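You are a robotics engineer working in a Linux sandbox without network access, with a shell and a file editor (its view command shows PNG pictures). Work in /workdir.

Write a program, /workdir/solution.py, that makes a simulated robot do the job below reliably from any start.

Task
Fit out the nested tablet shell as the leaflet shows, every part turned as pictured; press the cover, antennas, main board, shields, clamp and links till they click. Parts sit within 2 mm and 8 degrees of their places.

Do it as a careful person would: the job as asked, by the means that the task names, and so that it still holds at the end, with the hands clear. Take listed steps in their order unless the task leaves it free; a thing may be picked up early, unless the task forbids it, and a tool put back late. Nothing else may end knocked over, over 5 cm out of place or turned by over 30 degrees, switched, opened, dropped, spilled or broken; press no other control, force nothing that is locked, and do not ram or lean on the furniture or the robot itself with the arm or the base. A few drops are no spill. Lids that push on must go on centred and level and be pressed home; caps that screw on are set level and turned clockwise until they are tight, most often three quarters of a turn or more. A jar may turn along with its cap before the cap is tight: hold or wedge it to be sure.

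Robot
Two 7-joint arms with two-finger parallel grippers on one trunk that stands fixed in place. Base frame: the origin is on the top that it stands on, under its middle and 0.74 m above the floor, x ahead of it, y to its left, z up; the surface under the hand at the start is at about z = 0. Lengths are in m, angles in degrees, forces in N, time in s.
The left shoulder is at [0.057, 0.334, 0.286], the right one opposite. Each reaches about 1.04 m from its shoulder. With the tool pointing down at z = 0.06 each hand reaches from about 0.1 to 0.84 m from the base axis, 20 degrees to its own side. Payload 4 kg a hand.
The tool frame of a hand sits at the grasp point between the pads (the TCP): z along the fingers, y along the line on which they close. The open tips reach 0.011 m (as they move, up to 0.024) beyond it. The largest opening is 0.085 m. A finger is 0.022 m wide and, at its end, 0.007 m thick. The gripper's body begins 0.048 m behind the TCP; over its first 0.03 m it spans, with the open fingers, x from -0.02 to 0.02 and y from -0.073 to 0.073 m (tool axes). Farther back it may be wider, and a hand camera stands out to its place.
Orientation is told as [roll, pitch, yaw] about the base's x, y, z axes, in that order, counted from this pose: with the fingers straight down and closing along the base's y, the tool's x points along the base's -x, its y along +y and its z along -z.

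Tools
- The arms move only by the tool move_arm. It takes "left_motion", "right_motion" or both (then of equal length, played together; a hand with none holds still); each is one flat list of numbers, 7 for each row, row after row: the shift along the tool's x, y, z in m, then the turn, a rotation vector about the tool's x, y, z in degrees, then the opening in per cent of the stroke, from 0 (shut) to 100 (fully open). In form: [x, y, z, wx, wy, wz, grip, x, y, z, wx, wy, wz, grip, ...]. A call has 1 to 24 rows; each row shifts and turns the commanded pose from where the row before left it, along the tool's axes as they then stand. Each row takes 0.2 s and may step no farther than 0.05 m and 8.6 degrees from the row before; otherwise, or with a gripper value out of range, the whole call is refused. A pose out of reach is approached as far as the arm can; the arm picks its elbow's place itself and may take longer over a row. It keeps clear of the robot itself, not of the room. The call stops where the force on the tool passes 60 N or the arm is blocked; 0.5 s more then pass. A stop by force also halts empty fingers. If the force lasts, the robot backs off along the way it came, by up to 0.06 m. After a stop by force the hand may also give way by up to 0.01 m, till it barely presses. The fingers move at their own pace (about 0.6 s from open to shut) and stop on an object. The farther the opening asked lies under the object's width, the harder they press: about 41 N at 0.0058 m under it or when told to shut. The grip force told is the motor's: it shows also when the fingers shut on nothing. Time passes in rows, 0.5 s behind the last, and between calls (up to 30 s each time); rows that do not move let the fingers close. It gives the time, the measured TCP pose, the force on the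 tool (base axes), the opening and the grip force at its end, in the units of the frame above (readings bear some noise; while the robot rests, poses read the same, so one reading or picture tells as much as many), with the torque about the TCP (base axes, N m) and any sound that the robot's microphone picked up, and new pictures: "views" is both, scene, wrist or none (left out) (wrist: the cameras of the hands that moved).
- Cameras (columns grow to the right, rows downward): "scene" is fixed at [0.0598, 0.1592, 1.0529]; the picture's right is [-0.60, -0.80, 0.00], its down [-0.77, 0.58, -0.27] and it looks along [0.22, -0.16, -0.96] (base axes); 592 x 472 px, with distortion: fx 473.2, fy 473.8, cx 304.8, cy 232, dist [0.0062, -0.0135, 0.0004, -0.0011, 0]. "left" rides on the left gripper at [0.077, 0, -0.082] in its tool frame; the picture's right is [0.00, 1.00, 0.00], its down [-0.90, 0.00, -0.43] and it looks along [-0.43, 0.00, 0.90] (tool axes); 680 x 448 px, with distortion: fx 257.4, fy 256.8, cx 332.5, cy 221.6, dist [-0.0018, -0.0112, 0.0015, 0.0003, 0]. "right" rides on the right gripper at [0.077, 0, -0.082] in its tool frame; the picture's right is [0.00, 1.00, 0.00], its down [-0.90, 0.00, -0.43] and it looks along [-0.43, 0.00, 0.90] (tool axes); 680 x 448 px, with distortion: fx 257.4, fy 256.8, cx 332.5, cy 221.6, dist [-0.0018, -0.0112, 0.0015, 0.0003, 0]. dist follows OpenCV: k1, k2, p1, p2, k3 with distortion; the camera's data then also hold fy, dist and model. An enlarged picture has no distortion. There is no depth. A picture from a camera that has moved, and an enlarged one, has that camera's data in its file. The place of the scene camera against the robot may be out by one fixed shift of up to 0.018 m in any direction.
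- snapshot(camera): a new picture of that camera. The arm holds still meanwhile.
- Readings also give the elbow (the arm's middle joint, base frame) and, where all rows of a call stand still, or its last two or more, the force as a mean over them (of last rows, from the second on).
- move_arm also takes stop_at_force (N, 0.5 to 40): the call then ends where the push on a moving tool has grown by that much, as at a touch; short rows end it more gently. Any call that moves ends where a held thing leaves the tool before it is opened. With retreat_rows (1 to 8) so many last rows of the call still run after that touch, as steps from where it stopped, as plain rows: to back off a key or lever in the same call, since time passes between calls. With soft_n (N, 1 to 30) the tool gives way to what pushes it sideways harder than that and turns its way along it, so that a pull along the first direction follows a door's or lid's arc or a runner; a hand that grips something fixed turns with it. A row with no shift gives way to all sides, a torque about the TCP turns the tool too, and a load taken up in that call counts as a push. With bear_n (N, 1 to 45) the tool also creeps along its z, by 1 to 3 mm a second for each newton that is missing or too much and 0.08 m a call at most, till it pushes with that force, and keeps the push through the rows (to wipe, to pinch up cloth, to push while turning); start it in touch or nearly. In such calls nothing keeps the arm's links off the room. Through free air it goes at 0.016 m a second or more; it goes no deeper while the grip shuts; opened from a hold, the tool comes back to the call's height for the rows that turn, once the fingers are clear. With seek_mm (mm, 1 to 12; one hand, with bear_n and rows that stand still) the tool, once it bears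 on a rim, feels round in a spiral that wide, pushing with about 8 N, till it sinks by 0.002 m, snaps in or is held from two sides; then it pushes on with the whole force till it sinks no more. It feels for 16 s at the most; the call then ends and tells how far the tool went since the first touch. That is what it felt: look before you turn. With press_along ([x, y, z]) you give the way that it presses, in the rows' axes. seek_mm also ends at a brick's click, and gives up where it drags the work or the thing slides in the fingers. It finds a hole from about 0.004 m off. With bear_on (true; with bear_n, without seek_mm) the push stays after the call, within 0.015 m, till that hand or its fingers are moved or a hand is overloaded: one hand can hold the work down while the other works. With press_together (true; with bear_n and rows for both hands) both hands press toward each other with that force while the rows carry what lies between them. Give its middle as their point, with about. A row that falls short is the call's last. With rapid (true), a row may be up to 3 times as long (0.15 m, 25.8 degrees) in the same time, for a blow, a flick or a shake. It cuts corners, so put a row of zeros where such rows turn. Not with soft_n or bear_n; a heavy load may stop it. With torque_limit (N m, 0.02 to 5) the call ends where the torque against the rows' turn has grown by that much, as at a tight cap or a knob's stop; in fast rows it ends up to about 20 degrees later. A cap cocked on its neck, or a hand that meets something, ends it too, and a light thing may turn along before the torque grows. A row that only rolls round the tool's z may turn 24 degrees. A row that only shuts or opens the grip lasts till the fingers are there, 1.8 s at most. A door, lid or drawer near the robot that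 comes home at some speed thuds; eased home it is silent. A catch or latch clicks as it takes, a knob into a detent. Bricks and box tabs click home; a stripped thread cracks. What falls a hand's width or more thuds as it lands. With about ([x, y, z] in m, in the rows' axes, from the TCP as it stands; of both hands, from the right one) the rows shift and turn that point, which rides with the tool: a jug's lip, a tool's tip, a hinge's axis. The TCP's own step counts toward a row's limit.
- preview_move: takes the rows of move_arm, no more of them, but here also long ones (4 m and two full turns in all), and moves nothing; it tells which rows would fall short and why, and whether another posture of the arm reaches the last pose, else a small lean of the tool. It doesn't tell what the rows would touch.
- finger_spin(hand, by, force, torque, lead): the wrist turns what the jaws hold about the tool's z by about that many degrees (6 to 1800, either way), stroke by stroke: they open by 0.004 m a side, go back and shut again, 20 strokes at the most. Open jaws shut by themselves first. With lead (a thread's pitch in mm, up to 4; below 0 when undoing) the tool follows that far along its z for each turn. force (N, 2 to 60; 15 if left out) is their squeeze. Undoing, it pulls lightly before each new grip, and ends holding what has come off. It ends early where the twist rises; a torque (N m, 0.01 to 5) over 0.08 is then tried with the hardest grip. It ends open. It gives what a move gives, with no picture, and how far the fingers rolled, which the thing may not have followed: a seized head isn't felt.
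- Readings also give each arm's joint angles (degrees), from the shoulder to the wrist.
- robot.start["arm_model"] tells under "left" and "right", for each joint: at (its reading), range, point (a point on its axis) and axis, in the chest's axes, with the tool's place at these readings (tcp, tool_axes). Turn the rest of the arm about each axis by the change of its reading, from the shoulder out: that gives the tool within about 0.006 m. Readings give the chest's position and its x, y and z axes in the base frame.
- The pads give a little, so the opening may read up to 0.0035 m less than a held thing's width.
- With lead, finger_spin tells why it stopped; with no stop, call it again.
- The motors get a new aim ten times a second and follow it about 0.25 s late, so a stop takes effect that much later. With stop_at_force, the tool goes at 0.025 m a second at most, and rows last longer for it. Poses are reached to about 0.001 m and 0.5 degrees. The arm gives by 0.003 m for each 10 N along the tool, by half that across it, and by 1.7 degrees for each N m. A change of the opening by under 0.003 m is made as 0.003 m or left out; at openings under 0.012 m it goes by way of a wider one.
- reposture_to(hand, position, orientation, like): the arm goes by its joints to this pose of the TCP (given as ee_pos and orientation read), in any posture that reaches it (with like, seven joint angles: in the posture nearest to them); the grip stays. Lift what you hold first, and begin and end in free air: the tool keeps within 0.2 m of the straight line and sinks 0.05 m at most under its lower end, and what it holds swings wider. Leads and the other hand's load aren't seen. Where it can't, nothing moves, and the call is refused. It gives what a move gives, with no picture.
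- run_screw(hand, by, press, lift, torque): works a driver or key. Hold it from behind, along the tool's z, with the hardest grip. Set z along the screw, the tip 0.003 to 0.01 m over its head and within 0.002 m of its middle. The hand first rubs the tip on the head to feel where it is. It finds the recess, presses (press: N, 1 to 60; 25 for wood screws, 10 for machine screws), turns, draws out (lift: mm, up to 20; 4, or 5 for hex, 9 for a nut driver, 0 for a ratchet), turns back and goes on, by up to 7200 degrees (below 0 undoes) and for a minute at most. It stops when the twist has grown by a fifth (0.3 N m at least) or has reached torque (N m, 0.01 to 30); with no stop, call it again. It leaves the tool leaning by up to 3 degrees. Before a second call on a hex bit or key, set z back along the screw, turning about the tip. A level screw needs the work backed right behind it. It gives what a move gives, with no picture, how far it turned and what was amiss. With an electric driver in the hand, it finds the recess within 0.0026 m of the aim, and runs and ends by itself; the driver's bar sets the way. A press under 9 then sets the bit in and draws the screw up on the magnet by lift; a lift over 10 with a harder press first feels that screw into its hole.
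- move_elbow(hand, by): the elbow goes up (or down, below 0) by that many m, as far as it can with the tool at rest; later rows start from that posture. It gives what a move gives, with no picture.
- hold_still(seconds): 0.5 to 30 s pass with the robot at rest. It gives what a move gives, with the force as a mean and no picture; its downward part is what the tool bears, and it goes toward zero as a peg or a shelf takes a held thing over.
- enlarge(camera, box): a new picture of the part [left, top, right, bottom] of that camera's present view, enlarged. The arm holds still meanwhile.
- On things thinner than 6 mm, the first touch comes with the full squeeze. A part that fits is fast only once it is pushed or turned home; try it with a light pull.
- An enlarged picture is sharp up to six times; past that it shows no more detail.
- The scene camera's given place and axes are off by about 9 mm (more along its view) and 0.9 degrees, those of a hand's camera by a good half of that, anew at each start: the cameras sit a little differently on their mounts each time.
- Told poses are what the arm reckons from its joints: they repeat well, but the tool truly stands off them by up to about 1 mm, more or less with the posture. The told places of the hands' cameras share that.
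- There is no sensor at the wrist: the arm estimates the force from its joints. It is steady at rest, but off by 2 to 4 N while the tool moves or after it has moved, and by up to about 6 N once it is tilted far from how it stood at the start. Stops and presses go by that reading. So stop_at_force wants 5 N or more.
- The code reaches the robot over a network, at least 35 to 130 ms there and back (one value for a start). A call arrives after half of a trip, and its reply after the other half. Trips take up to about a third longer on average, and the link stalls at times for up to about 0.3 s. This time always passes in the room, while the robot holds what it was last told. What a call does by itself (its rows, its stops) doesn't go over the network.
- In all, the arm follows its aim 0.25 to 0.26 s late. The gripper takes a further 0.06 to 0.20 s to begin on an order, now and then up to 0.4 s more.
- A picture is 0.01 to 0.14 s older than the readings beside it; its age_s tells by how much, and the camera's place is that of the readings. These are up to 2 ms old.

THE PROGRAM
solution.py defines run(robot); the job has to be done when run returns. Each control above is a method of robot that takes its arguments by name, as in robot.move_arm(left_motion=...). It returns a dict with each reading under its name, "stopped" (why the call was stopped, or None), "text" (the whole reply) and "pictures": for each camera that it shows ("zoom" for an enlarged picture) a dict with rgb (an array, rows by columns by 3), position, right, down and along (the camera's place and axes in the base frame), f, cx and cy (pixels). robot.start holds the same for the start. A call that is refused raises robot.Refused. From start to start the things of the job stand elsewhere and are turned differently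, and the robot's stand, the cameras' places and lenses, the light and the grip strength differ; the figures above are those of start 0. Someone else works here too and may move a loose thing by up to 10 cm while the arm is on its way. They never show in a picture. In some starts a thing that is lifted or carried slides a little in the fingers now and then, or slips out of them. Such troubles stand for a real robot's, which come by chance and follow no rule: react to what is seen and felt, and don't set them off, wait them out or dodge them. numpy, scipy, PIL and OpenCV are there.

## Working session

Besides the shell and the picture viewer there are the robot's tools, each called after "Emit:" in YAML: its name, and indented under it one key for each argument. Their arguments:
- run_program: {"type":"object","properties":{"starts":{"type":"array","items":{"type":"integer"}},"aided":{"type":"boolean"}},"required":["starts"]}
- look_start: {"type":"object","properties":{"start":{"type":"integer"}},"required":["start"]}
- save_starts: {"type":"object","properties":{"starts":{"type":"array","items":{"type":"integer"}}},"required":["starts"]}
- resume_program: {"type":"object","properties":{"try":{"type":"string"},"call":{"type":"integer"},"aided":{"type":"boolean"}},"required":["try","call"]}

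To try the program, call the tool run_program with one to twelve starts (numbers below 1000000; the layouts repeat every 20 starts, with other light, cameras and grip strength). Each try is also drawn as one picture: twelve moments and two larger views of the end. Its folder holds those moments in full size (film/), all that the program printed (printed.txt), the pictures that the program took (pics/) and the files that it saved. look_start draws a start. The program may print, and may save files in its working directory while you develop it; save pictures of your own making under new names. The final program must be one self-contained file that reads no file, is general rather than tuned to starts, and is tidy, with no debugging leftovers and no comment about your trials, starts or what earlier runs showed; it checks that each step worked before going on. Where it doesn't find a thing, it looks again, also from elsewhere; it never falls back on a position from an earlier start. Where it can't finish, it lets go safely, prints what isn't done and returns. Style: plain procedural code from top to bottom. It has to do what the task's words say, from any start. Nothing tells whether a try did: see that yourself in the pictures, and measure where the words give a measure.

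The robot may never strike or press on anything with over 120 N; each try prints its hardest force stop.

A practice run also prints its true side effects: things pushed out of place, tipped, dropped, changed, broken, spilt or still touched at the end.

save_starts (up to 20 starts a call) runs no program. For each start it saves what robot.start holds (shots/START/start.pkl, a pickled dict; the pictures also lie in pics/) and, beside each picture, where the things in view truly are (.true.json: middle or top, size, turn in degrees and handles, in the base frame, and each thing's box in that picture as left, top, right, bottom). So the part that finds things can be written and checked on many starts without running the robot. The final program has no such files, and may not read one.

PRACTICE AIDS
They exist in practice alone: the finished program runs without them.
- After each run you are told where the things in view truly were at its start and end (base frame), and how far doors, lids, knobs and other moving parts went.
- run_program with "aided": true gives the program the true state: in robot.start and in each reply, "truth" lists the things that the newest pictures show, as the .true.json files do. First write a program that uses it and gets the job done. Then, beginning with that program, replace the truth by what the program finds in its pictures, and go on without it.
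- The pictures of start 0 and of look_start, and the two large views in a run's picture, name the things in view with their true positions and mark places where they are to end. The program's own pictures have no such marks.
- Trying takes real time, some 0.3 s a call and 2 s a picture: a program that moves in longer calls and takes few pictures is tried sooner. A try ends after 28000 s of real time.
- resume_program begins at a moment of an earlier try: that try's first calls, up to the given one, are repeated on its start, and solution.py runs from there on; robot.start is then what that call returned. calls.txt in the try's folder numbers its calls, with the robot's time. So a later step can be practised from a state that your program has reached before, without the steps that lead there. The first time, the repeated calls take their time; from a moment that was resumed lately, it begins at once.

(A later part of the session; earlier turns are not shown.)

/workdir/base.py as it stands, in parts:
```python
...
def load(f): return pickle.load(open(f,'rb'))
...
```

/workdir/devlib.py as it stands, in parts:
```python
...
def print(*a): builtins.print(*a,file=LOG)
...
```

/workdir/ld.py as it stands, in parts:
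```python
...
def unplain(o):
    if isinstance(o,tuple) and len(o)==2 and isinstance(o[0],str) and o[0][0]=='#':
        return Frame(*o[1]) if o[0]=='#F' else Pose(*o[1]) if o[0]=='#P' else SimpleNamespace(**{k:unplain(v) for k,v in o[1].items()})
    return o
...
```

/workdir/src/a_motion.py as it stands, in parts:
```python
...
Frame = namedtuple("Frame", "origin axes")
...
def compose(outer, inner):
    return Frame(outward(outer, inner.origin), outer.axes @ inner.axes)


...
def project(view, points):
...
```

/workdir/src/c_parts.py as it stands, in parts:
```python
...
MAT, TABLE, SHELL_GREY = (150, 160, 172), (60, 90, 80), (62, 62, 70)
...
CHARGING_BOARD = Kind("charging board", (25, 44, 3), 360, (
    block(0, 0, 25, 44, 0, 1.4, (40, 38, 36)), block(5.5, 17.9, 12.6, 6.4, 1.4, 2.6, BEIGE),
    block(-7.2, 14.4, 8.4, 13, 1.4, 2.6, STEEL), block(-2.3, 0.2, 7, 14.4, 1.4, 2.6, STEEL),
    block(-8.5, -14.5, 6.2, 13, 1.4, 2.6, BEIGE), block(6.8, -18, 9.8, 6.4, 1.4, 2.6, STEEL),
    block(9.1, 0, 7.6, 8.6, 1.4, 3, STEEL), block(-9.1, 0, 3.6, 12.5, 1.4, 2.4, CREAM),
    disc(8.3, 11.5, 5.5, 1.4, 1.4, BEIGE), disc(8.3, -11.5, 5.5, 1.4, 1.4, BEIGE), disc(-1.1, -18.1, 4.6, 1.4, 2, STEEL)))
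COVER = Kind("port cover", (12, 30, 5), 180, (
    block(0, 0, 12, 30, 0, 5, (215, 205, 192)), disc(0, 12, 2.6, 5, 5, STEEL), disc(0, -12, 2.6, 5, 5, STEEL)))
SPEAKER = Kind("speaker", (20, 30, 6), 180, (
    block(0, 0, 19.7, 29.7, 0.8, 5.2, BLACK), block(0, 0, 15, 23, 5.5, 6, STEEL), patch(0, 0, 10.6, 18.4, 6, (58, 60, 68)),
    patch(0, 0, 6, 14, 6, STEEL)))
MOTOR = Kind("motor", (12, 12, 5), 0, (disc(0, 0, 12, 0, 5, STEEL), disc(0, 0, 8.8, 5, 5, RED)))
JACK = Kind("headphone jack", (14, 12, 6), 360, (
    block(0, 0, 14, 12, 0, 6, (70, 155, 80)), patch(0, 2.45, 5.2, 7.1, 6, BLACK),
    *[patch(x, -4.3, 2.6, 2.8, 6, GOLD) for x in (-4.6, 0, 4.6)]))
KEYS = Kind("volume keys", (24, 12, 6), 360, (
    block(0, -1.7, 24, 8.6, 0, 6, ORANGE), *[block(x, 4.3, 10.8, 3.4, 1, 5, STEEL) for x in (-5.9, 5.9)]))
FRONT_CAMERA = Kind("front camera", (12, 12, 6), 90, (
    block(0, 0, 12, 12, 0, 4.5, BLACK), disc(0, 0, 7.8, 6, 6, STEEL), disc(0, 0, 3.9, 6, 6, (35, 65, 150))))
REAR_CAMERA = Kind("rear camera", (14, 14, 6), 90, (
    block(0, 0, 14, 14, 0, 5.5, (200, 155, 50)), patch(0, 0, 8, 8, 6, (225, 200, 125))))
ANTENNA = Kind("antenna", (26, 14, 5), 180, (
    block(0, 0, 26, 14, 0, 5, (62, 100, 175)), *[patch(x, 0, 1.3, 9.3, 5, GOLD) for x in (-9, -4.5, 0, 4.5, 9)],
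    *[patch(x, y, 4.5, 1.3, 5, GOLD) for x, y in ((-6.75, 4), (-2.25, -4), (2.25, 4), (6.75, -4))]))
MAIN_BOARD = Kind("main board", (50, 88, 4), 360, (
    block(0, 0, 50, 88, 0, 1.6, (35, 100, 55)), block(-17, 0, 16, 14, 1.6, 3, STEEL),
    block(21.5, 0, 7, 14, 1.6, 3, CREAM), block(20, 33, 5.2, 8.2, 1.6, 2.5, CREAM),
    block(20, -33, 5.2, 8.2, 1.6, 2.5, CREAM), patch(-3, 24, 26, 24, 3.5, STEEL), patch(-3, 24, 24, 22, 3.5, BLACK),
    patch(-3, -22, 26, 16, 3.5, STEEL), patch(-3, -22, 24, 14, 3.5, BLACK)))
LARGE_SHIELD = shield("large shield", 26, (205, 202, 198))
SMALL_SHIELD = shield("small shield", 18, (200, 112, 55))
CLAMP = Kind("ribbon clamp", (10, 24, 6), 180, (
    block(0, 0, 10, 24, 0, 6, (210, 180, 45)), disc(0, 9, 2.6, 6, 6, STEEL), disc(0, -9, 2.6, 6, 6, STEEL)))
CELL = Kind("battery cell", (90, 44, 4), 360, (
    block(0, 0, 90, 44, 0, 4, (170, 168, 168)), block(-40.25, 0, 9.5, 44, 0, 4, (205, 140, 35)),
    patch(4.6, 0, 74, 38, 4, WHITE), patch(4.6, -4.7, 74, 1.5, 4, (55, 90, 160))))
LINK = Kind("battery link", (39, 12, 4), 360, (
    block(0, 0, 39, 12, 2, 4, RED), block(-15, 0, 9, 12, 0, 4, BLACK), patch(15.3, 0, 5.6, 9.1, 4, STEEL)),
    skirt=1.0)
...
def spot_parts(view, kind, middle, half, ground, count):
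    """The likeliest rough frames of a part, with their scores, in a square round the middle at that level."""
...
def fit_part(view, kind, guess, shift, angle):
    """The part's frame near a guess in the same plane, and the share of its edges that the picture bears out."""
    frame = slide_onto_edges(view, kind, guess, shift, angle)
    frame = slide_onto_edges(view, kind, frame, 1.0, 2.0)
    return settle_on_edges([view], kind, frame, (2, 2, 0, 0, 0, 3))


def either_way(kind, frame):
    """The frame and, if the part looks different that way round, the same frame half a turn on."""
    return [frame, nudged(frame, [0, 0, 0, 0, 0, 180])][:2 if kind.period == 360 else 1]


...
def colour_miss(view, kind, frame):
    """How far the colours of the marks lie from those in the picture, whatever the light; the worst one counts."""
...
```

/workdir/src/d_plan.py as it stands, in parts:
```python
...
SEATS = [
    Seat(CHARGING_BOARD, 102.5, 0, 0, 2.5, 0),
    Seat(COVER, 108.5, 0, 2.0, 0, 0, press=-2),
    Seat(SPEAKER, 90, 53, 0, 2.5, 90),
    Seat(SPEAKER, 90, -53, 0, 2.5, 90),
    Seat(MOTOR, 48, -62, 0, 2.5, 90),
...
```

```bash
cd /workdir; cat runs/030_start21/log.txt; for s in 23 24 28 30 37; do echo "## $s"; grep -v "^   calib.* [1-4] [0-9] yaw" runs/030_start$s/log.txt; done; cat ld.py
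```

```text
   elbow left [115.6, -44.5, 79.0] -> [118.3, -19.1, 112.3] [-0.2 -0.2 -0.1]
   elbow left [170.5, -32.9, 117.0] -> [171.3, -31.7, 119.8] [0.  0.3 0. ]
   calib left 1 9 yaw 0 z 170 miss 0.007 [267.28  77.63] -90.15
   calib left 2 8 yaw 45 z 220 miss 0.010 [269.98  80.74] -90.10
   ## 16 preview_move t=0 ['(row 1: joint 1 at its end (1 is at the shoulder); short by 0.075 m an']
   CANNOT left J [175.5, -26.4, 116.5, 106.2, 26.5, 63.8, 65.8] -> ([270. -23. 210.] yaw 90 lean 0 d 469 az -60) .. ([270. -23. 210.] yaw 90 lean 0 d 469 az -60)
   calib left 3 9 yaw 90 z 210 miss 0.011 [269.93  80.17] -89.97
   ## 21 preview_move t=0 ['(row 1: joint 1 at its end (1 is at the shoulder); short by 0.033 m an']
   CANNOT left J [166.5, -26.5, 120.8, 106.2, 25.6, 61.9, 34.5] -> ([348.   2. 220.] yaw 135 lean 0 d 495 az -49) .. ([348.   2. 220.] yaw 135 lean 0 d 495 az -49)
   ## 22 preview_move t=0 ['(row 2: joint 1 at its end (1 is at the shoulder); short by 0.05 m and']
   CANNOT left J [166.5, -26.5, 120.8, 106.2, 25.6, 61.9, 34.5] -> ([366. -16. 260.] yaw 135 lean 0 d 538 az -49) .. ([366. -16. 260.] yaw 135 lean 0 d 538 az -49)
   ## 23 preview_move t=0 ['(row 2: joint 1 at its end (1 is at the shoulder); short by 0.074 m an']
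   CANNOT left J [166.5, -26.5, 120.8, 106.2, 25.6, 61.9, 34.5] -> ([385. -35. 300.] yaw 135 lean 0 d 582 az -49) .. ([385. -35. 300.] yaw 135 lean 0 d 582 az -49)
   ## 24 preview_move t=0 ['(row 2: joint 1 at its end (1 is at the shoulder); short by 0.013 m an']
   CANNOT left J [166.5, -26.5, 120.8, 106.2, 25.6, 61.9, 34.5] -> ([331.  19. 380.] yaw 135 lean 0 d 573 az -49) .. ([331.  19. 380.] yaw 135 lean 0 d 573 az -49)
   ## 25 preview_move t=0 ['(row 2: joint 1 at its end (1 is at the shoulder); short by 0.104 m an']
   CANNOT left J [166.5, -26.5, 120.8, 106.2, 25.6, 61.9, 34.5] -> ([403. -53. 340.] yaw 135 lean 0 d 626 az -48) .. ([403. -53. 340.] yaw 135 lean 0 d 626 az -48)
   ## 26 preview_move t=0 ['(row 1: joint 1 at its end (1 is at the shoulder); short by 0.008 m an']
   CANNOT left J [166.5, -26.5, 120.8, 106.2, 25.6, 61.9, 34.5] -> ([421. -71. 380.] yaw 135 lean 0 d 670 az -48) .. ([421. -71. 380.] yaw 135 lean 0 d 670 az -48)
   calib left 4 9 yaw 180 z 170 miss 0.012 [269.87  80.51] -90.07
   ## 31 preview_move t=0 ['(row 1: joint 1 at its end (1 is at the shoulder); short by 0.045 m an']
   CANNOT left J [175.6, -26.4, 112.7, 120.2, 30.8, 53.4, -80.0] -> ([284.   8. 220.] yaw 225 lean 0 d 458 az -56) .. ([284.   8. 220.] yaw 225 lean 0 d 458 az -56)
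   ## 32 preview_move t=0 ['(row 1: joint 1 at its end (1 is at the shoulder); short by 0.047 m an']
   CANNOT left J [175.6, -26.4, 112.7, 120.2, 30.8, 53.4, -80.0] -> ([293.   5. 260.] yaw 225 lean 0 d 486 az -55) .. ([293.   5. 260.] yaw 225 lean 0 d 486 az -55)
   ## 33 preview_move t=0 ['(row 1: joint 1 at its end (1 is at the shoulder); short by 0.102 m an']
   CANNOT left J [175.6, -26.4, 112.7, 120.2, 30.8, 53.4, -80.0] -> ([331. -40. 220.] yaw 225 lean 0 d 515 az -54) .. ([331. -40. 220.] yaw 225 lean 0 d 515 az -54)
   ## 34 preview_move t=0 ['(row 2: joint 1 at its end (1 is at the shoulder); short by 0.05 m and']
   CANNOT left J [175.6, -26.4, 112.7, 120.2, 30.8, 53.4, -80.0] -> ([303.   3. 300.] yaw 225 lean 0 d 517 az -54) .. ([303.   3. 300.] yaw 225 lean 0 d 517 az -54)
   ## 35 preview_move t=0 ['(row 1: joint 1 at its end (1 is at the shoulder); short by 0.036 m an']
   CANNOT left J [175.6, -26.4, 112.7, 120.2, 30.8, 53.4, -80.0] -> ([347. -49. 260.] yaw 225 lean 0 d 550 az -53) .. ([347. -49. 260.] yaw 225 lean 0 d 550 az -53)
   ## 36 preview_move t=0 ['(row 2: joint 1 at its end (1 is at the shoulder); short by 0.06 m and']
   CANNOT left J [175.6, -26.4, 112.7, 120.2, 30.8, 53.4, -80.0] -> ([312.   0. 340.] yaw 225 lean 0 d 548 az -53) .. ([312.   0. 340.] yaw 225 lean 0 d 548 az -53)
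   ## 37 preview_move t=0 ['(row 1: joint 1 at its end (1 is at the shoulder); short by 0.038 m an']
   CANNOT left J [175.6, -26.4, 112.7, 120.2, 30.8, 53.4, -80.0] -> ([363. -58. 300.] yaw 225 lean 0 d 585 az -52) .. ([363. -58. 300.] yaw 225 lean 0 d 585 az -52)
   ## 38 preview_move t=0 ['(row 2: joint 1 at its end (1 is at the shoulder); short by 0.075 m an']
   CANNOT left J [175.6, -26.4, 112.7, 120.2, 30.8, 53.4, -80.0] -> ([322.  -2. 380.] yaw 225 lean 0 d 581 az -52) .. ([322.  -2. 380.] yaw 225 lean 0 d 581 az -52)
   ## 39 preview_move t=0 ['(row 1: joint 1 at its end (1 is at the shoulder); short by 0.045 m an']
   CANNOT left J [175.6, -26.4, 112.7, 120.2, 30.8, 53.4, -80.0] -> ([379. -67. 340.] yaw 225 lean 0 d 622 az -51) .. ([379. -67. 340.] yaw 225 lean 0 d 622 az -51)
   ## 40 preview_move t=0 ['(row 1: joint 1 at its end (1 is at the shoulder); short by 0.053 m an']
   CANNOT left J [175.6, -26.4, 112.7, 120.2, 30.8, 53.4, -80.0] -> ([396. -76. 380.] yaw 225 lean 0 d 660 az -51) .. ([396. -76. 380.] yaw 225 lean 0 d 660 az -51)
   ## 41 preview_move t=0 ['(row 2: joint 1, 7 at its end (1 is at the shoulder); short by 0.008 m']
   CANNOT left J [175.6, -26.4, 112.7, 120.2, 30.8, 53.4, -80.0] -> ([270.  38. 210.] yaw 270 lean 0 d 425 az -55) .. ([270.  38. 210.] yaw 270 lean 0 d 425 az -55)
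   ## 42 preview_move t=0 ['(row 1: joint 1 at its end (1 is at the shoulder); short by 0.022 m an']
   CANNOT left J [175.6, -26.4, 112.7, 120.2, 30.8, 53.4, -80.0] -> ([270. -21. 210.] yaw 270 lean 0 d 467 az -60) .. ([270. -21. 210.] yaw 270 lean 0 d 467 az -60)
   calib left 5 7 yaw 270 z 210 miss 0.014 [269.88  80.51] -90.05
   ## 47 preview_move t=0 ['(row 1: joint 1 at its end (1 is at the shoulder); short by 0.004 m an']
   CANNOT left J [175.4, -37.7, 102.3, 105.5, 39.1, 70.1, -175.3] -> ([301.  61.  41.] yaw -0 lean 0 d 362 az -48) .. ([301.  61.  41.] yaw -0 lean 0 d 362 az -48)
   ## 48 preview_move t=0 ['(row 1: joint 1 at its end (1 is at the shoulder); short by 0.008 m an']
   CANNOT left J [175.4, -37.7, 102.3, 105.5, 39.1, 70.1, -175.3] -> ([301.  61.  41.] yaw 90 lean 0 d 362 az -48) .. ([301.  61.  41.] yaw 90 lean 0 d 362 az -48)
   ## 49 preview_move t=0 ['(row 1: joint 1 at its end (1 is at the shoulder); short by 0.01 m and']
   CANNOT left J [175.4, -37.7, 102.3, 105.5, 39.1, 70.1, -175.3] -> ([239.  62.  41.] yaw -0 lean 0 d 325 az -57) .. ([239.  62.  41.] yaw -0 lean 0 d 325 az -57)
   ## 50 preview_move t=0 ['(row 1: joint 1 at its end (1 is at the shoulder); short by 0.02 m and']
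   CANNOT left J [175.4, -37.7, 102.3, 105.5, 39.1, 70.1, -175.3] -> ([239.  62.  41.] yaw 90 lean 0 d 325 az -57) .. ([239.  62.  41.] yaw 90 lean 0 d 325 az -57)
   push [ 0.15 -0.11  2.9 ] F [0.8 2.1 7.5]
   calib right 1 9 yaw 360 z 170 miss 0.004 [270.91  76.87] -90.14
   calib right 2 9 yaw 315 z 220 miss 0.008 [270.44  79.97] -90.16
   calib right 3 7 yaw 270 z 210 miss 0.013 [269.9   79.97] -90.15
   calib right 4 9 yaw 225 z 220 miss 0.012 [269.9  79.9] -90.14
   calib right 5 9 yaw 180 z 170 miss 0.013 [270.05  79.91] -90.16
   push [-0.    0.17  2.5 ] F [ 0.6 -0.5  4.6]
   elbow left [117.8, -30.4, 93.7] -> [130.6, -18.1, 135.8] [0.8 0.3 0. ]
   over#0 left at -310 0 z 380
   elbow left [125.1, -14.6, 146.4] -> [125.1, -14.6, 146.4] [0.1 0.  0. ]
   ## 99 preview_move t=0 ['(row 5: joint 1 at its end (1 is at the shoulder); short by 0.128 m an']
   CANNOT left J [125.1, -14.6, 146.4, 78.8, 8.1, 89.1, -112.8] -> ([ 301. -230.  300.] yaw -0 lean 0 d 686 az -67) .. ([ 301. -230.  300.] yaw -0 lean 0 d 686 az -67)
   ## 100 preview_move t=0 ['(row 5: joint 1 at its end (1 is at the shoulder); short by 0.108 m an']
   CANNOT left J [125.1, -14.6, 146.4, 78.8, 8.1, 89.1, -112.8] -> ([ 292. -207.  300.] yaw 45 lean 0 d 665 az -67) .. ([ 292. -207.  300.] yaw 45 lean 0 d 665 az -67)
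   ## 101 preview_move t=0 ['(row 5: joint 1 at its end (1 is at the shoulder); short by 0.128 m an']
   CANNOT left J [125.1, -14.6, 146.4, 78.8, 8.1, 89.1, -112.8] -> ([ 296. -230.  340.] yaw -0 lean 0 d 704 az -67) .. ([ 296. -230.  340.] yaw -0 lean 0 d 704 az -67)
   ## 102 preview_move t=0 ['(row 5: joint 1 at its end (1 is at the shoulder); short by 0.104 m an']
   CANNOT left J [125.1, -14.6, 146.4, 78.8, 8.1, 89.1, -112.8] -> ([ 270. -198.  300.] yaw 90 lean 0 d 650 az -69) .. ([ 270. -198.  300.] yaw 90 lean 0 d 650 az -69)
   ## 103 preview_move t=0 ['(row 4: joint 1 at its end (1 is at the shoulder); short by 0.007 m an']
   CANNOT left J [125.1, -14.6, 146.4, 78.8, 8.1, 89.1, -112.8] -> ([ 212. -229.  300.] yaw -0 lean 0 d 661 az -75) .. ([ 212. -229.  300.] yaw -0 lean 0 d 661 az -75)
   ## 104 preview_move t=0 ['(row 5: joint 1 at its end (1 is at the shoulder); short by 0.068 m an']
   CANNOT left J [125.1, -14.6, 146.4, 78.8, 8.1, 89.1, -112.8] -> ([ 301. -151.  300.] yaw -0 lean 0 d 624 az -64) .. ([ 301. -151.  300.] yaw -0 lean 0 d 624 az -64)
   ## 105 preview_move t=0 ['(row 4: joint 1 at its end (1 is at the shoulder); short by 0.044 m an']
   CANNOT left J [125.1, -14.6, 146.4, 78.8, 8.1, 89.1, -112.8] -> ([ 347. -152.  300.] yaw 45 lean 0 d 644 az -60) .. ([ 347. -152.  300.] yaw 45 lean 0 d 644 az -60)
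   ## 106 preview_move t=0 ['(row 5: joint 1 at its end (1 is at the shoulder); short by 0.113 m an']
   CANNOT left J [125.1, -14.6, 146.4, 78.8, 8.1, 89.1, -112.8] -> ([ 289. -211.  340.] yaw 45 lean 0 d 687 az -67) .. ([ 289. -211.  340.] yaw 45 lean 0 d 687 az -67)
   ## 107 preview_move t=0 ['(row 5: joint 1 at its end (1 is at the shoulder); short by 0.115 m an']
   CANNOT left J [125.1, -14.6, 146.4, 78.8, 8.1, 89.1, -112.8] -> ([ 247. -207.  300.] yaw 135 lean 0 d 651 az -71) .. ([ 247. -207.  300.] yaw 135 lean 0 d 651 az -71)
   ## 108 preview_move t=0 ['(row 4: joint 1 at its end (1 is at the shoulder); short by 0.009 m an']
   CANNOT left J [125.1, -14.6, 146.4, 78.8, 8.1, 89.1, -112.8] -> ([ 247. -252.  300.] yaw 225 lean 0 d 688 az -73) .. ([ 247. -252.  300.] yaw 225 lean 0 d 688 az -73)
   ## 109 preview_move t=0 ['(row 4: joint 1 at its end (1 is at the shoulder); short by 0.023 m an']
   CANNOT left J [125.1, -14.6, 146.4, 78.8, 8.1, 89.1, -112.8] -> ([ 229. -270.  300.] yaw 45 lean 0 d 699 az -75) .. ([ 229. -270.  300.] yaw 45 lean 0 d 699 az -75)
   ## 110 preview_move t=0 ['(row 5: joint 1 at its end (1 is at the shoulder); short by 0.026 m an']
   CANNOT left J [125.1, -14.6, 146.4, 78.8, 8.1, 89.1, -112.8] -> ([ 229. -189.  300.] yaw -45 lean 0 d 631 az -72) .. ([ 229. -189.  300.] yaw -45 lean 0 d 631 az -72)
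   elbow right [5.9, 17.3, 43.2] -> [6.1, 17.3, 43.1] [ 0.4  0.5 -0.1]
   over#1 right at 310 0 z 300
STATE j00.pkl after call 122 real 474s cpu 133s
Stopped: dev stop. Not done: charging board, port cover, speaker, speaker, motor, headphone jack, volume keys, front camera, rear camera, antenna, antenna, main board, large shield, small shield, ribbon clamp, battery cell, battery cell, battery link, battery link
END real 491s
## 23
   calib left 5 9 yaw 180 z 170 miss 0.012 [ 270.08 -219.67] -89.99
   push [ 0.11 -0.23  2.2 ] F [-2.3  1.2  3.9]
   calib right 5 9 yaw 180 z 290 miss 0.012 [ 270.08 -219.87] -89.98
   push [0.61 0.36 2.3 ] F [-0.8 -1.8  7.5]
   over#0 right at -310 0 z 300
   elbow right [23.4, 45.7, -79.8] -> [42.4, 27.5, -28.8] [ 0.1 -0.1  0.1]
   over#1 right at 310 0 z 300
STATE j00.pkl after call 81 real 461s cpu 132s
Stopped: dev stop. Not done: charging board, port cover, speaker, speaker, motor, headphone jack, volume keys, front camera, rear camera, antenna, antenna, main board, large shield, small shield, ribbon clamp, battery cell, battery cell, battery link, battery link
END real 482s
## 24
   calib left 5 8 yaw 180 z 170 miss 0.010 [270.04 130.24] -89.99
   push [0.06 0.45 2.5 ] F [-0.1  1.4  7.7]
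   calib right 5 9 yaw 180 z 170 miss 0.010 [270.18 129.96] -90.23
   push [0.79 0.57 2.3 ] F [-1.7 -0.6  5.8]
   over#0 left at -310 0 z 300
   over#1 left at 310 0 z 300
STATE j00.pkl after call 82 real 455s cpu 133s
Stopped: dev stop. Not done: charging board, port cover, speaker, speaker, motor, headphone jack, volume keys, front camera, rear camera, antenna, antenna, main board, large shield, small shield, ribbon clamp, battery cell, battery cell, battery link, battery link
END real 476s
## 28
   calib left 5 9 yaw 180 z 170 miss 0.010 [ 269.84 -219.66] -89.72
   push [ 0.07 -0.39  2.4 ] F [-3.4 -0.2  3. ]
   elbow right [-26.1, 17.7, -41.8] -> [-14.9, 15.1, -22.2] [ 0.  -0.1  0.2]
   calib right 5 9 yaw 180 z 290 miss 0.014 [ 270.08 -219.93] -90.02
   push [ 0.22 -0.16  2.3 ] F [-3.6 -1.1  5.7]
   over#0 right at -310 0 z 300
   elbow right [25.1, 41.0, -70.3] -> [45.9, 26.8, -22.8] [-0.4  0.   0.2]
   over#1 right at 310 0 z 300
STATE j00.pkl after call 83 real 459s cpu 133s
Stopped: dev stop. Not done: charging board, port cover, speaker, speaker, motor, headphone jack, volume keys, front camera, rear camera, antenna, antenna, main board, large shield, small shield, ribbon clamp, battery cell, battery cell, battery link, battery link
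END real 479s
## 30
   elbow left [-1.0, 31.0, -51.2] -> [7.4, 26.4, -33.6] [-0.2  0.2  0.5]
   calib left 5 8 yaw 180 z 170 miss 0.009 [320.24 230.2 ] -89.96
   push [ 0.55 -0.03  2.3 ] F [-1.4  0.4  5.5]
   elbow right [24.8, 16.4, 40.7] -> [24.8, 16.4, 40.6] [-0.2  0.3 -0.1]
   calib right 5 9 yaw 180 z 170 miss 0.012 [320.16 230.05] -90.53
   push [0.02 0.33 2.5 ] F [ 1.6 -0.5  4.4]
   over#0 left at -310 0 z 300
   over#1 left at 310 0 z 300
STATE j00.pkl after call 86 real 463s cpu 133s
Stopped: dev stop. Not done: charging board, port cover, speaker, speaker, motor, headphone jack, volume keys, front camera, rear camera, antenna, antenna, main board, large shield, small shield, ribbon clamp, battery cell, battery cell, battery link, battery link
END real 483s
## 37
   elbow left [30.7, 18.5, 65.4] -> [24.1, 15.6, 54.0] [0.  0.  0.2]
   calib left 5 9 yaw 180 z 170 miss 0.012 [319.87 129.94] -90.19
   push [-0.2  -0.33  2.4 ] F [0.2 0.6 5.3]
   calib right 5 9 yaw 180 z 170 miss 0.017 [319.91 130.05] -89.66
   push [0.27 0.36 2.3 ] F [-0.6 -2.   6. ]
   over#0 left at -310 0 z 300
   elbow left [-9.1, 16.0, 45.1] -> [-27.6, 13.7, 20.2] [0.  0.  0.2]
   over#1 left at 310 0 z 300
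STATE j00.pkl after call 86 real 464s cpu 133s
Stopped: dev stop. Not done: charging board, port cover, speaker, speaker, motor, headphone jack, volume keys, front camera, rear camera, antenna, antenna, main board, large shield, small shield, ribbon clamp, battery cell, battery cell, battery link, battery link
END real 485s
import glob,pickle,sys,time
for f in sorted(glob.glob('src/*.py')): exec(open(f).read())
np.set_printoptions(precision=2,suppress=True,linewidth=200)
KINDS={s.kind.name:s.kind for s in SEATS}
def unplain(o):
    if isinstance(o,tuple) and len(o)==2 and isinstance(o[0],str) and o[0][0]=='#':
        return Frame(*o[1]) if o[0]=='#F' else Pose(*o[1]) if o[0]=='#P' else SimpleNamespace(**{k:unplain(v) for k,v in o[1].items()})
    return o
def fits(run): return [(n,unplain(v),g,F,s) for n,v,g,F,s in pickle.load(open(glob.glob('runs/%s*/fits.pkl'%run)[0],'rb'))]
def overlay(v,kind,F,col=(255,0,255)):
    im=v.image.copy()
    p,n,d=edges_of(kind); eye=inward(F,v.camera.origin)
    p=p-np.outer(d*(np.sum((eye-p)*n,-1)>0),UP)
    for q in project(v,outward(F,p)): cv2.circle(im,(int(round(q[0]*8)),int(round(q[1]*8))),8,col,-1,cv2.LINE_AA,3)
    return im
```

```bash
cd /workdir && python3 -c "
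import pickle,glob
for n in range(20):
    s=pickle.load(open('shots/%d/start.pkl'%n,'rb'))
    print(n,s['left_joint angles'],s['left_ee_pos'],s['left_elbow'],'|',s['right_joint angles'],s['right_ee_pos'])
print(s['arm_model']['left'])
"; head -12 runs/030_start21/joints.txt; grep -c . runs/030_start21/joints.txt; grep -l reposture exp/* *.py
```

```text
0 [-33.4, 28.2, -65.6, 87.0, 25.8, 81.3, 146.4] [0.4733, 0.2672, 0.3054] [0.217, 0.4439, 0.6588] | [4.8, 22.6, -35.2, 85.2, 13.1, 76.4, 139.0] [0.4447, -0.1169, 0.2938]
1 [26.9, 21.0, 58.7, 97.3, -18.7, 72.2, -144.2] [0.4489, 0.4376, 0.2698] [0.2029, 0.2672, 0.677] | [21.8, 27.3, -20.5, 80.5, 9.6, 73.9, 137.2] [0.4567, -0.0536, 0.2648]
2 [-5.6, 9.0, -27.3, 93.7, 4.3, 78.3, 157.7] [0.4047, 0.2196, 0.3296] [0.1219, 0.342, 0.702] | [10.3, 20.7, -28.1, 79.0, 9.6, 82.7, 141.9] [0.4456, -0.1119, 0.3323]
3 [35.2, 46.3, -10.1, 40.9, 7.5, 93.5, 138.3] [0.54, -0.0536, 0.2869] [0.3112, 0.1598, 0.578] | [-25.8, 21.5, 22.3, 78.1, -8.1, 82.0, -132.1] [0.412, -0.6295, 0.322]
4 [5.4, 14.8, 33.2, 95.2, -8.4, 72.6, -150.6] [0.4349, 0.4681, 0.287] [0.171, 0.326, 0.6921] | [46.7, 21.3, -0.2, 76.5, 0.0, 82.1, 133.0] [0.3759, 0.0104, 0.3254]
5 [-42.8, 21.5, -82.0, 91.6, 21.6, 85.4, 139.5] [0.3982, 0.2318, 0.348] [0.1609, 0.4391, 0.68] | [-5.9, 21.0, -42.6, 92.9, 14.8, 71.9, 140.5] [0.4325, -0.1567, 0.2744]
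6 [-6.6, 4.6, -21.6, 98.0, 1.8, 77.7, 164.6] [0.385, 0.2518, 0.329] [0.0909, 0.339, 0.7049] | [26.3, 13.0, -16.5, 88.0, 3.8, 79.4, 137.0] [0.3681, -0.0779, 0.3296]
7 [-41.4, 25.2, -85.1, 91.8, 25.1, 86.2, 134.9] [0.4012, 0.2269, 0.3424] [0.1818, 0.453, 0.669] | [2.4, 22.9, -36.6, 89.5, 14.1, 72.3, 138.9] [0.4419, -0.1277, 0.2715]
8 [51.8, 38.2, 10.8, 60.0, -6.7, 82.3, 137.6] [0.4518, -0.0865, 0.2633] [0.2261, 0.1279, 0.616] | [-86.6, 23.5, 4.5, 82.5, -1.9, 74.0, -88.6] [0.0653, -0.8009, 0.2755]
9 [-6.5, 11.3, -30.5, 96.7, 6.0, 73.5, 154.9] [0.4088, 0.2107, 0.3018] [0.138, 0.345, 0.6992] | [1.9, 24.0, -36.9, 92.7, 15.2, 68.4, 137.9] [0.4409, -0.13, 0.2483]
10 [16.3, 17.0, 46.9, 101.7, -13.4, 67.1, -145.4] [0.4257, 0.4602, 0.2536] [0.1838, 0.301, 0.6869] | [46.1, 21.6, -0.1, 83.8, 0.0, 74.6, 133.8] [0.3762, 0.0012, 0.2838]
11 [-33.0, 21.6, -70.6, 96.0, 20.7, 77.3, 139.0] [0.4072, 0.2123, 0.3032] [0.1803, 0.4189, 0.679] | [-19.9, 31.3, -55.4, 85.8, 26.1, 76.7, 142.4] [0.4976, -0.2178, 0.2687]
12 [-17.5, 31.1, -53.4, 84.0, 25.1, 77.5, 142.6] [0.5012, 0.2098, 0.2743] [0.2599, 0.402, 0.6489] | [-18.9, 29.5, -53.8, 82.7, 23.9, 79.7, 144.5] [0.4978, -0.2178, 0.2914]
13 [-15.8, 22.7, -35.1, 94.7, 14.0, 67.0, 157.3] [0.4764, 0.2619, 0.2445] [0.2111, 0.38, 0.6751] | [-0.5, 19.9, -38.8, 83.6, 12.5, 80.7, 141.4] [0.4385, -0.1388, 0.3242]
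14 [-17.6, 27.6, -46.0, 89.4, 20.5, 71.7, 148.3] [0.4915, 0.2323, 0.2552] [0.2399, 0.395, 0.6609] | [1.9, 19.6, -35.5, 84.1, 11.4, 80.0, 142.3] [0.4383, -0.1372, 0.3198]
15 [-29.1, 24.9, -45.0, 86.3, 17.8, 76.2, 162.5] [0.4968, 0.3227, 0.2869] [0.2069, 0.421, 0.6688] | [1.1, 19.0, -35.2, 85.4, 11.0, 79.1, 143.2] [0.4367, -0.1425, 0.317]
16 [-5.6, 5.7, -21.5, 100.5, 2.2, 74.2, 163.6] [0.3869, 0.248, 0.3098] [0.0989, 0.34, 0.7049] | [12.1, 24.5, -28.4, 85.2, 11.9, 73.4, 138.3] [0.4498, -0.0942, 0.2715]
17 [16.8, 24.6, 53.5, 80.4, -19.5, 84.7, -144.0] [0.4906, 0.4645, 0.3255] [0.2339, 0.2859, 0.6661] | [19.9, 27.0, -21.9, 82.0, 10.1, 73.1, 137.3] [0.4554, -0.0626, 0.2613]
18 [-47.6, 26.3, -76.4, 87.9, 25.6, 85.9, 150.9] [0.4452, 0.312, 0.3365] [0.175, 0.471, 0.6659] | [17.1, 23.0, -22.4, 79.1, 8.7, 79.5, 140.6] [0.4517, -0.0864, 0.3083]
19 [-37.3, 28.5, -67.8, 90.8, 26.9, 78.8, 146.5] [0.4654, 0.2814, 0.2911] [0.2102, 0.4558, 0.658] | [-3.7, 19.7, -38.8, 92.7, 12.9, 72.0, 142.7] [0.4321, -0.1585, 0.2783]
{'at': [-37.29, 28.55, -67.82, 90.78, 26.87, 78.84, 146.54], 'range': [[-175.0, 175.0], [-126.0, 126.0], [-175.0, 175.0], [2.0, 145.0], [-175.0, 175.0], [-117.0, 117.0], [-175.0, 175.0]], 'point': [[0.06, 0.33, -0.1283], [0.0567, 0.3343, 0.0], [0.1329, 0.4003, 0.1848], [0.2102, 0.4561, 0.3725], [0.3784, 0.3386, 0.3352], [0.4651, 0.2812, 0.3148], [0.4652, 0.2811, 0.1474]], 'axis': [[0.0, 0.0, -1.0], [-0.6058, 0.7956, 0.0], [0.3802, 0.2895, 0.8784], [0.4185, 0.7931, -0.4425], [0.8196, -0.5397, -0.1923], [0.5502, 0.8351, 0.0011], [0.0016, 0.0002, -1.0]], 'slides': [False, False, False, False, False, False, False], 'tcp': [0.4655, 0.2812, 0.0053], 'tool_axes': [[-1.0, -0.0013, -0.0016], [-0.0013, 1.0, 0.0002], [0.0016, 0.0002, -1.0]]}
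1 right 0.4644 -0.3233 0.4754 -0.2 -0.1 -172.7 18.0 14.6 26.3 59.5 -6.9 107.4 12.8 0.165 -0.3022 0.692
2 right 0.4678 -0.3348 0.4821 -0.1 0.0 -180.0 16.8 15.5 27.8 57.2 -7.7 108.9 7.6 0.1719 -0.303 0.691
5 left 0.4002 0.1 0.3395 0.2 15.1 6.2 170.5 -32.9 117.0 75.1 16.4 97.2 123.2 0.2828 0.352 0.642
9 left 0.3169 0.0808 0.1704 0.1 -0.1 0.0 175.1 -28.4 116.4 116.1 31.6 54.8 104.8 0.256 0.3318 0.6591
13 left 0.3403 0.0639 0.2195 -0.1 -0.1 45.5 175.4 -26.4 116.5 106.3 26.5 63.7 65.8 0.2419 0.33 0.6651
18 left 0.3937 0.1233 0.21 0.0 0.2 90.0 166.5 -26.5 120.8 106.2 25.6 61.8 34.4 0.2411 0.3581 0.665
28 left 0.2795 0.0799 0.1699 -0.2 0.0 180.0 175.7 -26.3 112.8 120.3 30.9 53.4 -80.3 0.2418 0.3289 0.666
44 left 0.3298 0.0393 0.2106 -0.3 -0.2 -90.0 175.4 -37.7 102.4 105.5 39.1 70.1 -175.4 0.313 0.3371 0.6221
52 left 0.2916 0.1122 0.133 -0.1 0.1 94.9 171.9 -73.4 71.3 126.2 65.7 94.5 -36.8 0.4589 0.377 0.412
53 left 0.2703 0.1534 0.0917 0.0 -0.2 -0.2 169.6 -79.4 71.3 136.6 69.2 94.9 51.4 0.4669 0.395 0.369
54 left 0.27 0.1531 0.0423 0.1 -0.1 -0.1 170.6 -85.9 78.5 139.4 78.6 94.5 49.2 0.475 0.3881 0.3221
55 left 0.2701 0.1534 0.0378 0.1 -0.2 0.0 170.6 -86.5 79.3 139.7 79.6 94.4 49.0 0.4761 0.3879 0.318
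34
```

```bash
cd /workdir && cat > s1.py <<'E'
from ld import *
KN={'kitted charging board':CHARGING_BOARD,'vibration motor':MOTOR,'headphone jack':JACK,'volume key block':KEYS,'rear camera':REAR_CAMERA,'front camera':FRONT_CAMERA,'battery cell':CELL,'speaker box':SPEAKER,'port cover':COVER,'ribbon clamp':CLAMP,'main board':MAIN_BOARD,'large shield':LARGE_SHIELD,'small shield':SMALL_SHIELD,'antenna':ANTENNA,'battery link':LINK}
if __name__=='__main__':
  for d in sorted(glob.glob('runs/%s*'%sys.argv[1])):
    j=pickle.load(open(d+'/j00.pkl','rb')); h=unplain(j['hands'][0])
    T=[t for f in sorted(glob.glob(d+'/over0[01].pkl')) for t in pickle.load(open(f,'rb'))['truth']]
    o=[]
    for n,s in enumerate(SEATS):
        if n not in j['stands']: o.append('%d:NONE'%n); continue
        F=compose(h.shell,Frame(*j['stands'][n]))
        e=min([np.linalg.norm(np.array(t['centre'][:2])*1000-F.origin[:2]) for t in T if KN.get(t['name']) is s.kind],default=-1)
        o.append('%d:%.0f'%(n,e)+('(%.0f,%.0f)'%tuple(j['stands'][n][0][:2]) if e>6 or e<0 else ''))
    print(d,' '.join(o))
E
python3 s1.py 030; head -3 runs/029_start21/joints.txt; cat runs/030_start21/calls.txt | head -8 | cut -c1-200
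```

```text
runs/030_start21 0:1 1:1 2:1 3:1 4:1 5:1 6:1 7:2 8:2 9:62(-317,-38) 10:NONE 11:2 12:2 13:2 14:2 15:1 16:1 17:-1(-346,16) 18:-1(-417,7)
runs/030_start23 0:0 1:0 2:1 3:0 4:0 5:1 6:1 7:0 8:217(-375,34) 9:1 10:62(-325,-107) 11:0 12:0 13:0 14:0 15:0 16:0 17:-1(-329,-46) 18:-1(-397,-24)
runs/030_start24 0:0 1:1 2:0 3:0 4:0 5:0 6:1 7:0 8:1 9:NONE 10:NONE 11:1 12:1 13:1 14:1 15:0 16:0 17:-1(-383,53) 18:-1(-313,36)
runs/030_start28 0:2 1:2 2:1 3:424(-113,-60) 4:NONE 5:NONE 6:2 7:2 8:2 9:63(-263,-60) 10:2 11:1 12:2 13:2 14:2 15:2 16:2 17:-1(-369,-29) 18:-1(-299,-11)
runs/030_start30 0:1 1:1 2:1 3:167(343,39) 4:390(157,176) 5:NONE 6:1 7:NONE 8:0 9:0 10:62(-267,-54) 11:1 12:1 13:0 14:1 15:1 16:1 17:-1(-300,-3) 18:-1(-371,-16)
runs/030_start37 0:1 1:1 2:1 3:1 4:1 5:1 6:1 7:0 8:1 9:1 10:NONE 11:2 12:2 13:1 14:1 15:1 16:1 17:-1(-384,43) 18:-1(-312,41)
1 right 0.4647 -0.3232 0.4754 -0.2 0.2 -173.1 18.2 14.4 26.5 59.7 -7.0 107.1 12.4 0.164 -0.3022 0.693
2 right 0.4678 -0.3354 0.4818 -0.2 0.2 179.8 16.9 15.3 28.0 57.5 -7.8 108.6 7.5 0.1709 -0.303 0.691
4 left 0.3497 0.1 0.3501 0.4 10.0 1.3 162.1 -33.9 93.5 84.8 24.7 96.5 111.8 0.2819 0.389 0.6381
1 5.4 s move_arm
2 6.3 s move_arm
3 8.3 s move_elbow
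4 8.5 s preview_move
5 10.9 s move_arm
6 11.2 s snapshot
7 14.0 s move_elbow
8 14.2 s preview_move
```

```bash
cd /workdir && cat > s2.py <<'E'
from ld import *
from s1 import KN
d=sys.argv[1]; ims=[]
for f in sorted(glob.glob(d+'/over0[01].pkl')):
    D=pickle.load(open(f,'rb'))
    for h,v,m,hf in D['pics']:
        v=unplain(v); im=v.image.copy()
        for t in D['truth']:
            p=project(v,np.array(t['centre'])*1000); cv2.putText(im,t['name'].split()[-1][:4],(int(p[0])+8,int(p[1])-8),0,0.5,(255,0,255),1)
        ims.append(cv2.resize(im,(400,int(400*im.shape[0]/im.shape[1]))))
        print(v.image.shape,v.focal[0].round(),v.camera.origin.round())
H=max(i.shape[0] for i in ims); ims=[np.pad(i,((0,H-i.shape[0]),(0,0),(0,0))) for i in ims]
cv2.imwrite('v/s2.jpg',np.vstack([np.hstack(ims[:4]),np.hstack(ims[4:])])[...,::-1])
E
python3 s2.py runs/030_start30
```

```text
(449, 680, 3) 580.0 [359. 535. 377.]
(449, 680, 3) 551.0 [359. 535. 377.]
(449, 680, 3) 546.0 [359. 535. 377.]
(449, 680, 3) 552.0 [359. 535. 377.]
(449, 680, 3) 654.0 [278. -85. 376.]
(449, 680, 3) 670.0 [278. -85. 376.]
(449, 680, 3) 665.0 [278. -85. 376.]
(449, 680, 3) 650.0 [278. -85. 376.]
```

View /workdir/v/s2.jpg

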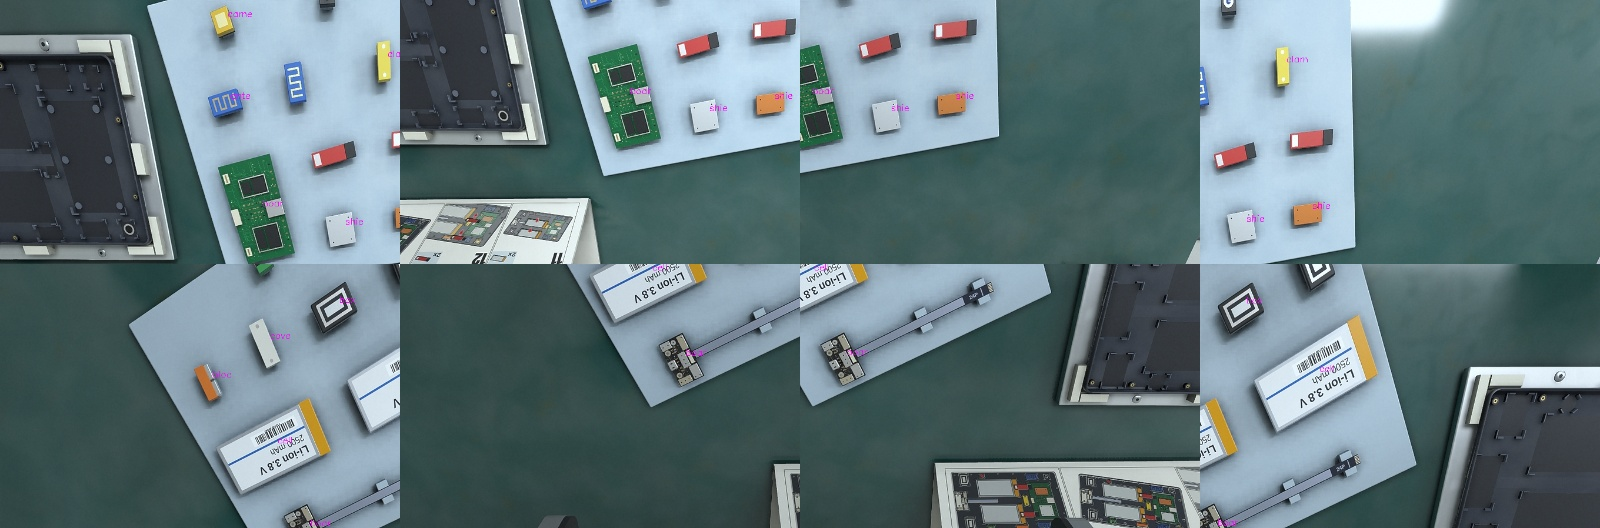

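```bash
cd /workdir && cat > s3.py <<'E'
from ld import *
from s1 import KN
import collections
R=collections.defaultdict(list)
for d in sorted(glob.glob('runs/030*')):
  for f in sorted(glob.glob(d+'/over0[01].pkl')):
    D=pickle.load(open(f,'rb'))
    for t in D['truth']:
        kind=KN.get(t['name'])
        if kind is None: continue
        c=np.array(t['centre'])*1000
        for h,v,m,hf in D['pics']:
            if np.abs(c-m)[:2].max()>hf: continue
            v=unplain(v); h=unplain(h)
            p=project(v,c)
            if not(10<p[0]<670 and 10<p[1]<440): R[kind.name].append('out'); continue
            sc,F=spot_parts(v,kind,np.array([c[0],c[1],13-kind.skirt]),8,MAT,1)[0]
            b=max([(lambda r:(r[1]-2*colour_miss(v,kind,r[0]),r[1],colour_miss(v,kind,r[0])))(fit_part(v,kind,g,2.0,7.0)) for g in either_way(kind,F)])
            R[kind.name].append('%.2f/%.2f/%.2f'%(sc,b[1],b[2]))
for k,v in R.items(): print(k,' '.join(v))
L=pickle.load(open('v/layouts.pkl','rb')); print(type(L), list(L.items())[0] if isinstance(L,dict) else L[0])
E
python3 s3.py
```

```text
rear camera 0.83/0.97/0.21 out 0.84/0.95/0.27 0.93/0.79/0.09 0.89/0.95/0.29 0.85/0.61/0.16
front camera 0.58/0.94/0.31 0.43/1.00/0.40 0.57/0.90/0.27 0.59/0.88/0.37 out 0.78/0.96/0.18
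ribbon clamp 0.88/0.70/0.24 0.90/0.66/0.22 0.90/0.68/0.27 0.87/0.92/0.25 0.81/0.75/0.26 0.93/0.44/0.30
main board 0.83/0.44/0.07 0.86/0.58/0.06 0.85/0.50/0.09 0.85/0.46/0.09 0.89/0.79/0.11 0.79/0.47/0.08
large shield 0.71/0.46/0.03 0.77/0.96/0.05 0.70/0.78/0.06 0.86/0.86/0.08 0.67/0.98/0.13 0.84/0.76/0.03
small shield 0.92/0.89/0.09 0.97/0.61/0.15 0.95/0.66/0.19 0.97/0.82/0.03 0.95/0.80/0.25 0.95/0.72/0.11
antenna 0.59/0.63/0.76 0.76/0.95/0.50 0.63/0.58/0.77 0.85/0.76/0.51 0.79/0.95/0.53 0.73/0.55/0.64
charging board 0.73/0.51/0.11 0.72/0.61/0.06 0.73/0.65/0.07 0.73/0.67/0.10 0.74/0.82/0.12 0.76/0.71/0.07
motor 0.96/0.58/0.13 0.94/0.54/0.10 0.96/0.77/0.12 out out 0.95/0.59/0.09
headphone jack 0.81/0.71/0.14 0.78/0.76/0.24 0.92/0.81/0.21 out out 0.87/0.81/0.14
volume keys 0.97/0.77/0.15 0.94/0.64/0.08 0.94/0.56/0.05 0.94/0.93/0.05 0.97/0.38/0.09 0.97/0.56/0.06
battery cell 0.92/0.84/0.16 0.91/0.82/0.12 0.90/0.87/0.12 0.91/0.88/0.12 0.95/0.68/0.08 0.94/0.64/0.07 0.92/0.57/0.22 0.95/0.67/0.17 0.86/0.69/0.24 0.94/0.79/0.12 0.92/0.75/0.12 0.92/0.79/0.12
speaker 0.73/0.94/0.14 0.66/0.85/0.14 0.43/0.74/0.07 0.55/0.77/0.07 0.69/0.89/0.06 0.80/0.97/0.06 0.26/0.28/0.23 0.43/0.92/0.10 out 0.67/0.94/0.11 0.74/0.83/0.07 0.76/0.92/0.07
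port cover 0.70/0.82/0.13 0.65/0.77/0.05 0.71/1.00/0.05 0.54/0.91/0.07 0.60/0.89/0.11 0.75/0.77/0.05
<class 'dict'> (0, {'shell': (array([488.5,  42.6,  13.5]), array([[ 0.,  1.,  0.],
       [-1.,  0., -0.],
       [-0.,  0.,  1.]])), 'rearcam': (array([266.01, 265.62]), -59.0), 'frontcam': (array([230.55, 341.83]), -73.0), 'clamp': (array([257.87, 396.15]), -69.0), 'main': (array([394., 314.]), -63.0), 'lsh': (array([389.35, 395.81]), 25.0), 'ssh': (array([360.26, 457.3 ]), -68.0), 'ant1': (array([316.48, 274.5 ]), -62.0), 'ant2': (array([288.79, 328.85]), 25.0), 'link1': (array([329.15, 372.99]), -61.0), 'link2': (array([299.59, 437.61]), -69.0), 'chg': (array([ 401., -368.]), 74.0), 'motor': (array([ 255., -193.]), -106.0), 'jack': (array([ 237., -254.]), 166.0), 'keys': (array([ 261., -342.]), -20.0), 'cell1': (array([ 366., -220.]), -104.0), 'cell2': (array([ 330., -339.]), -108.0), 'spk1': (array([ 308., -177.]), -103.0), 'spk2': (array([ 293., -235.]), -14.0), 'cover': (array([ 273., -290.]), -109.0)})
```

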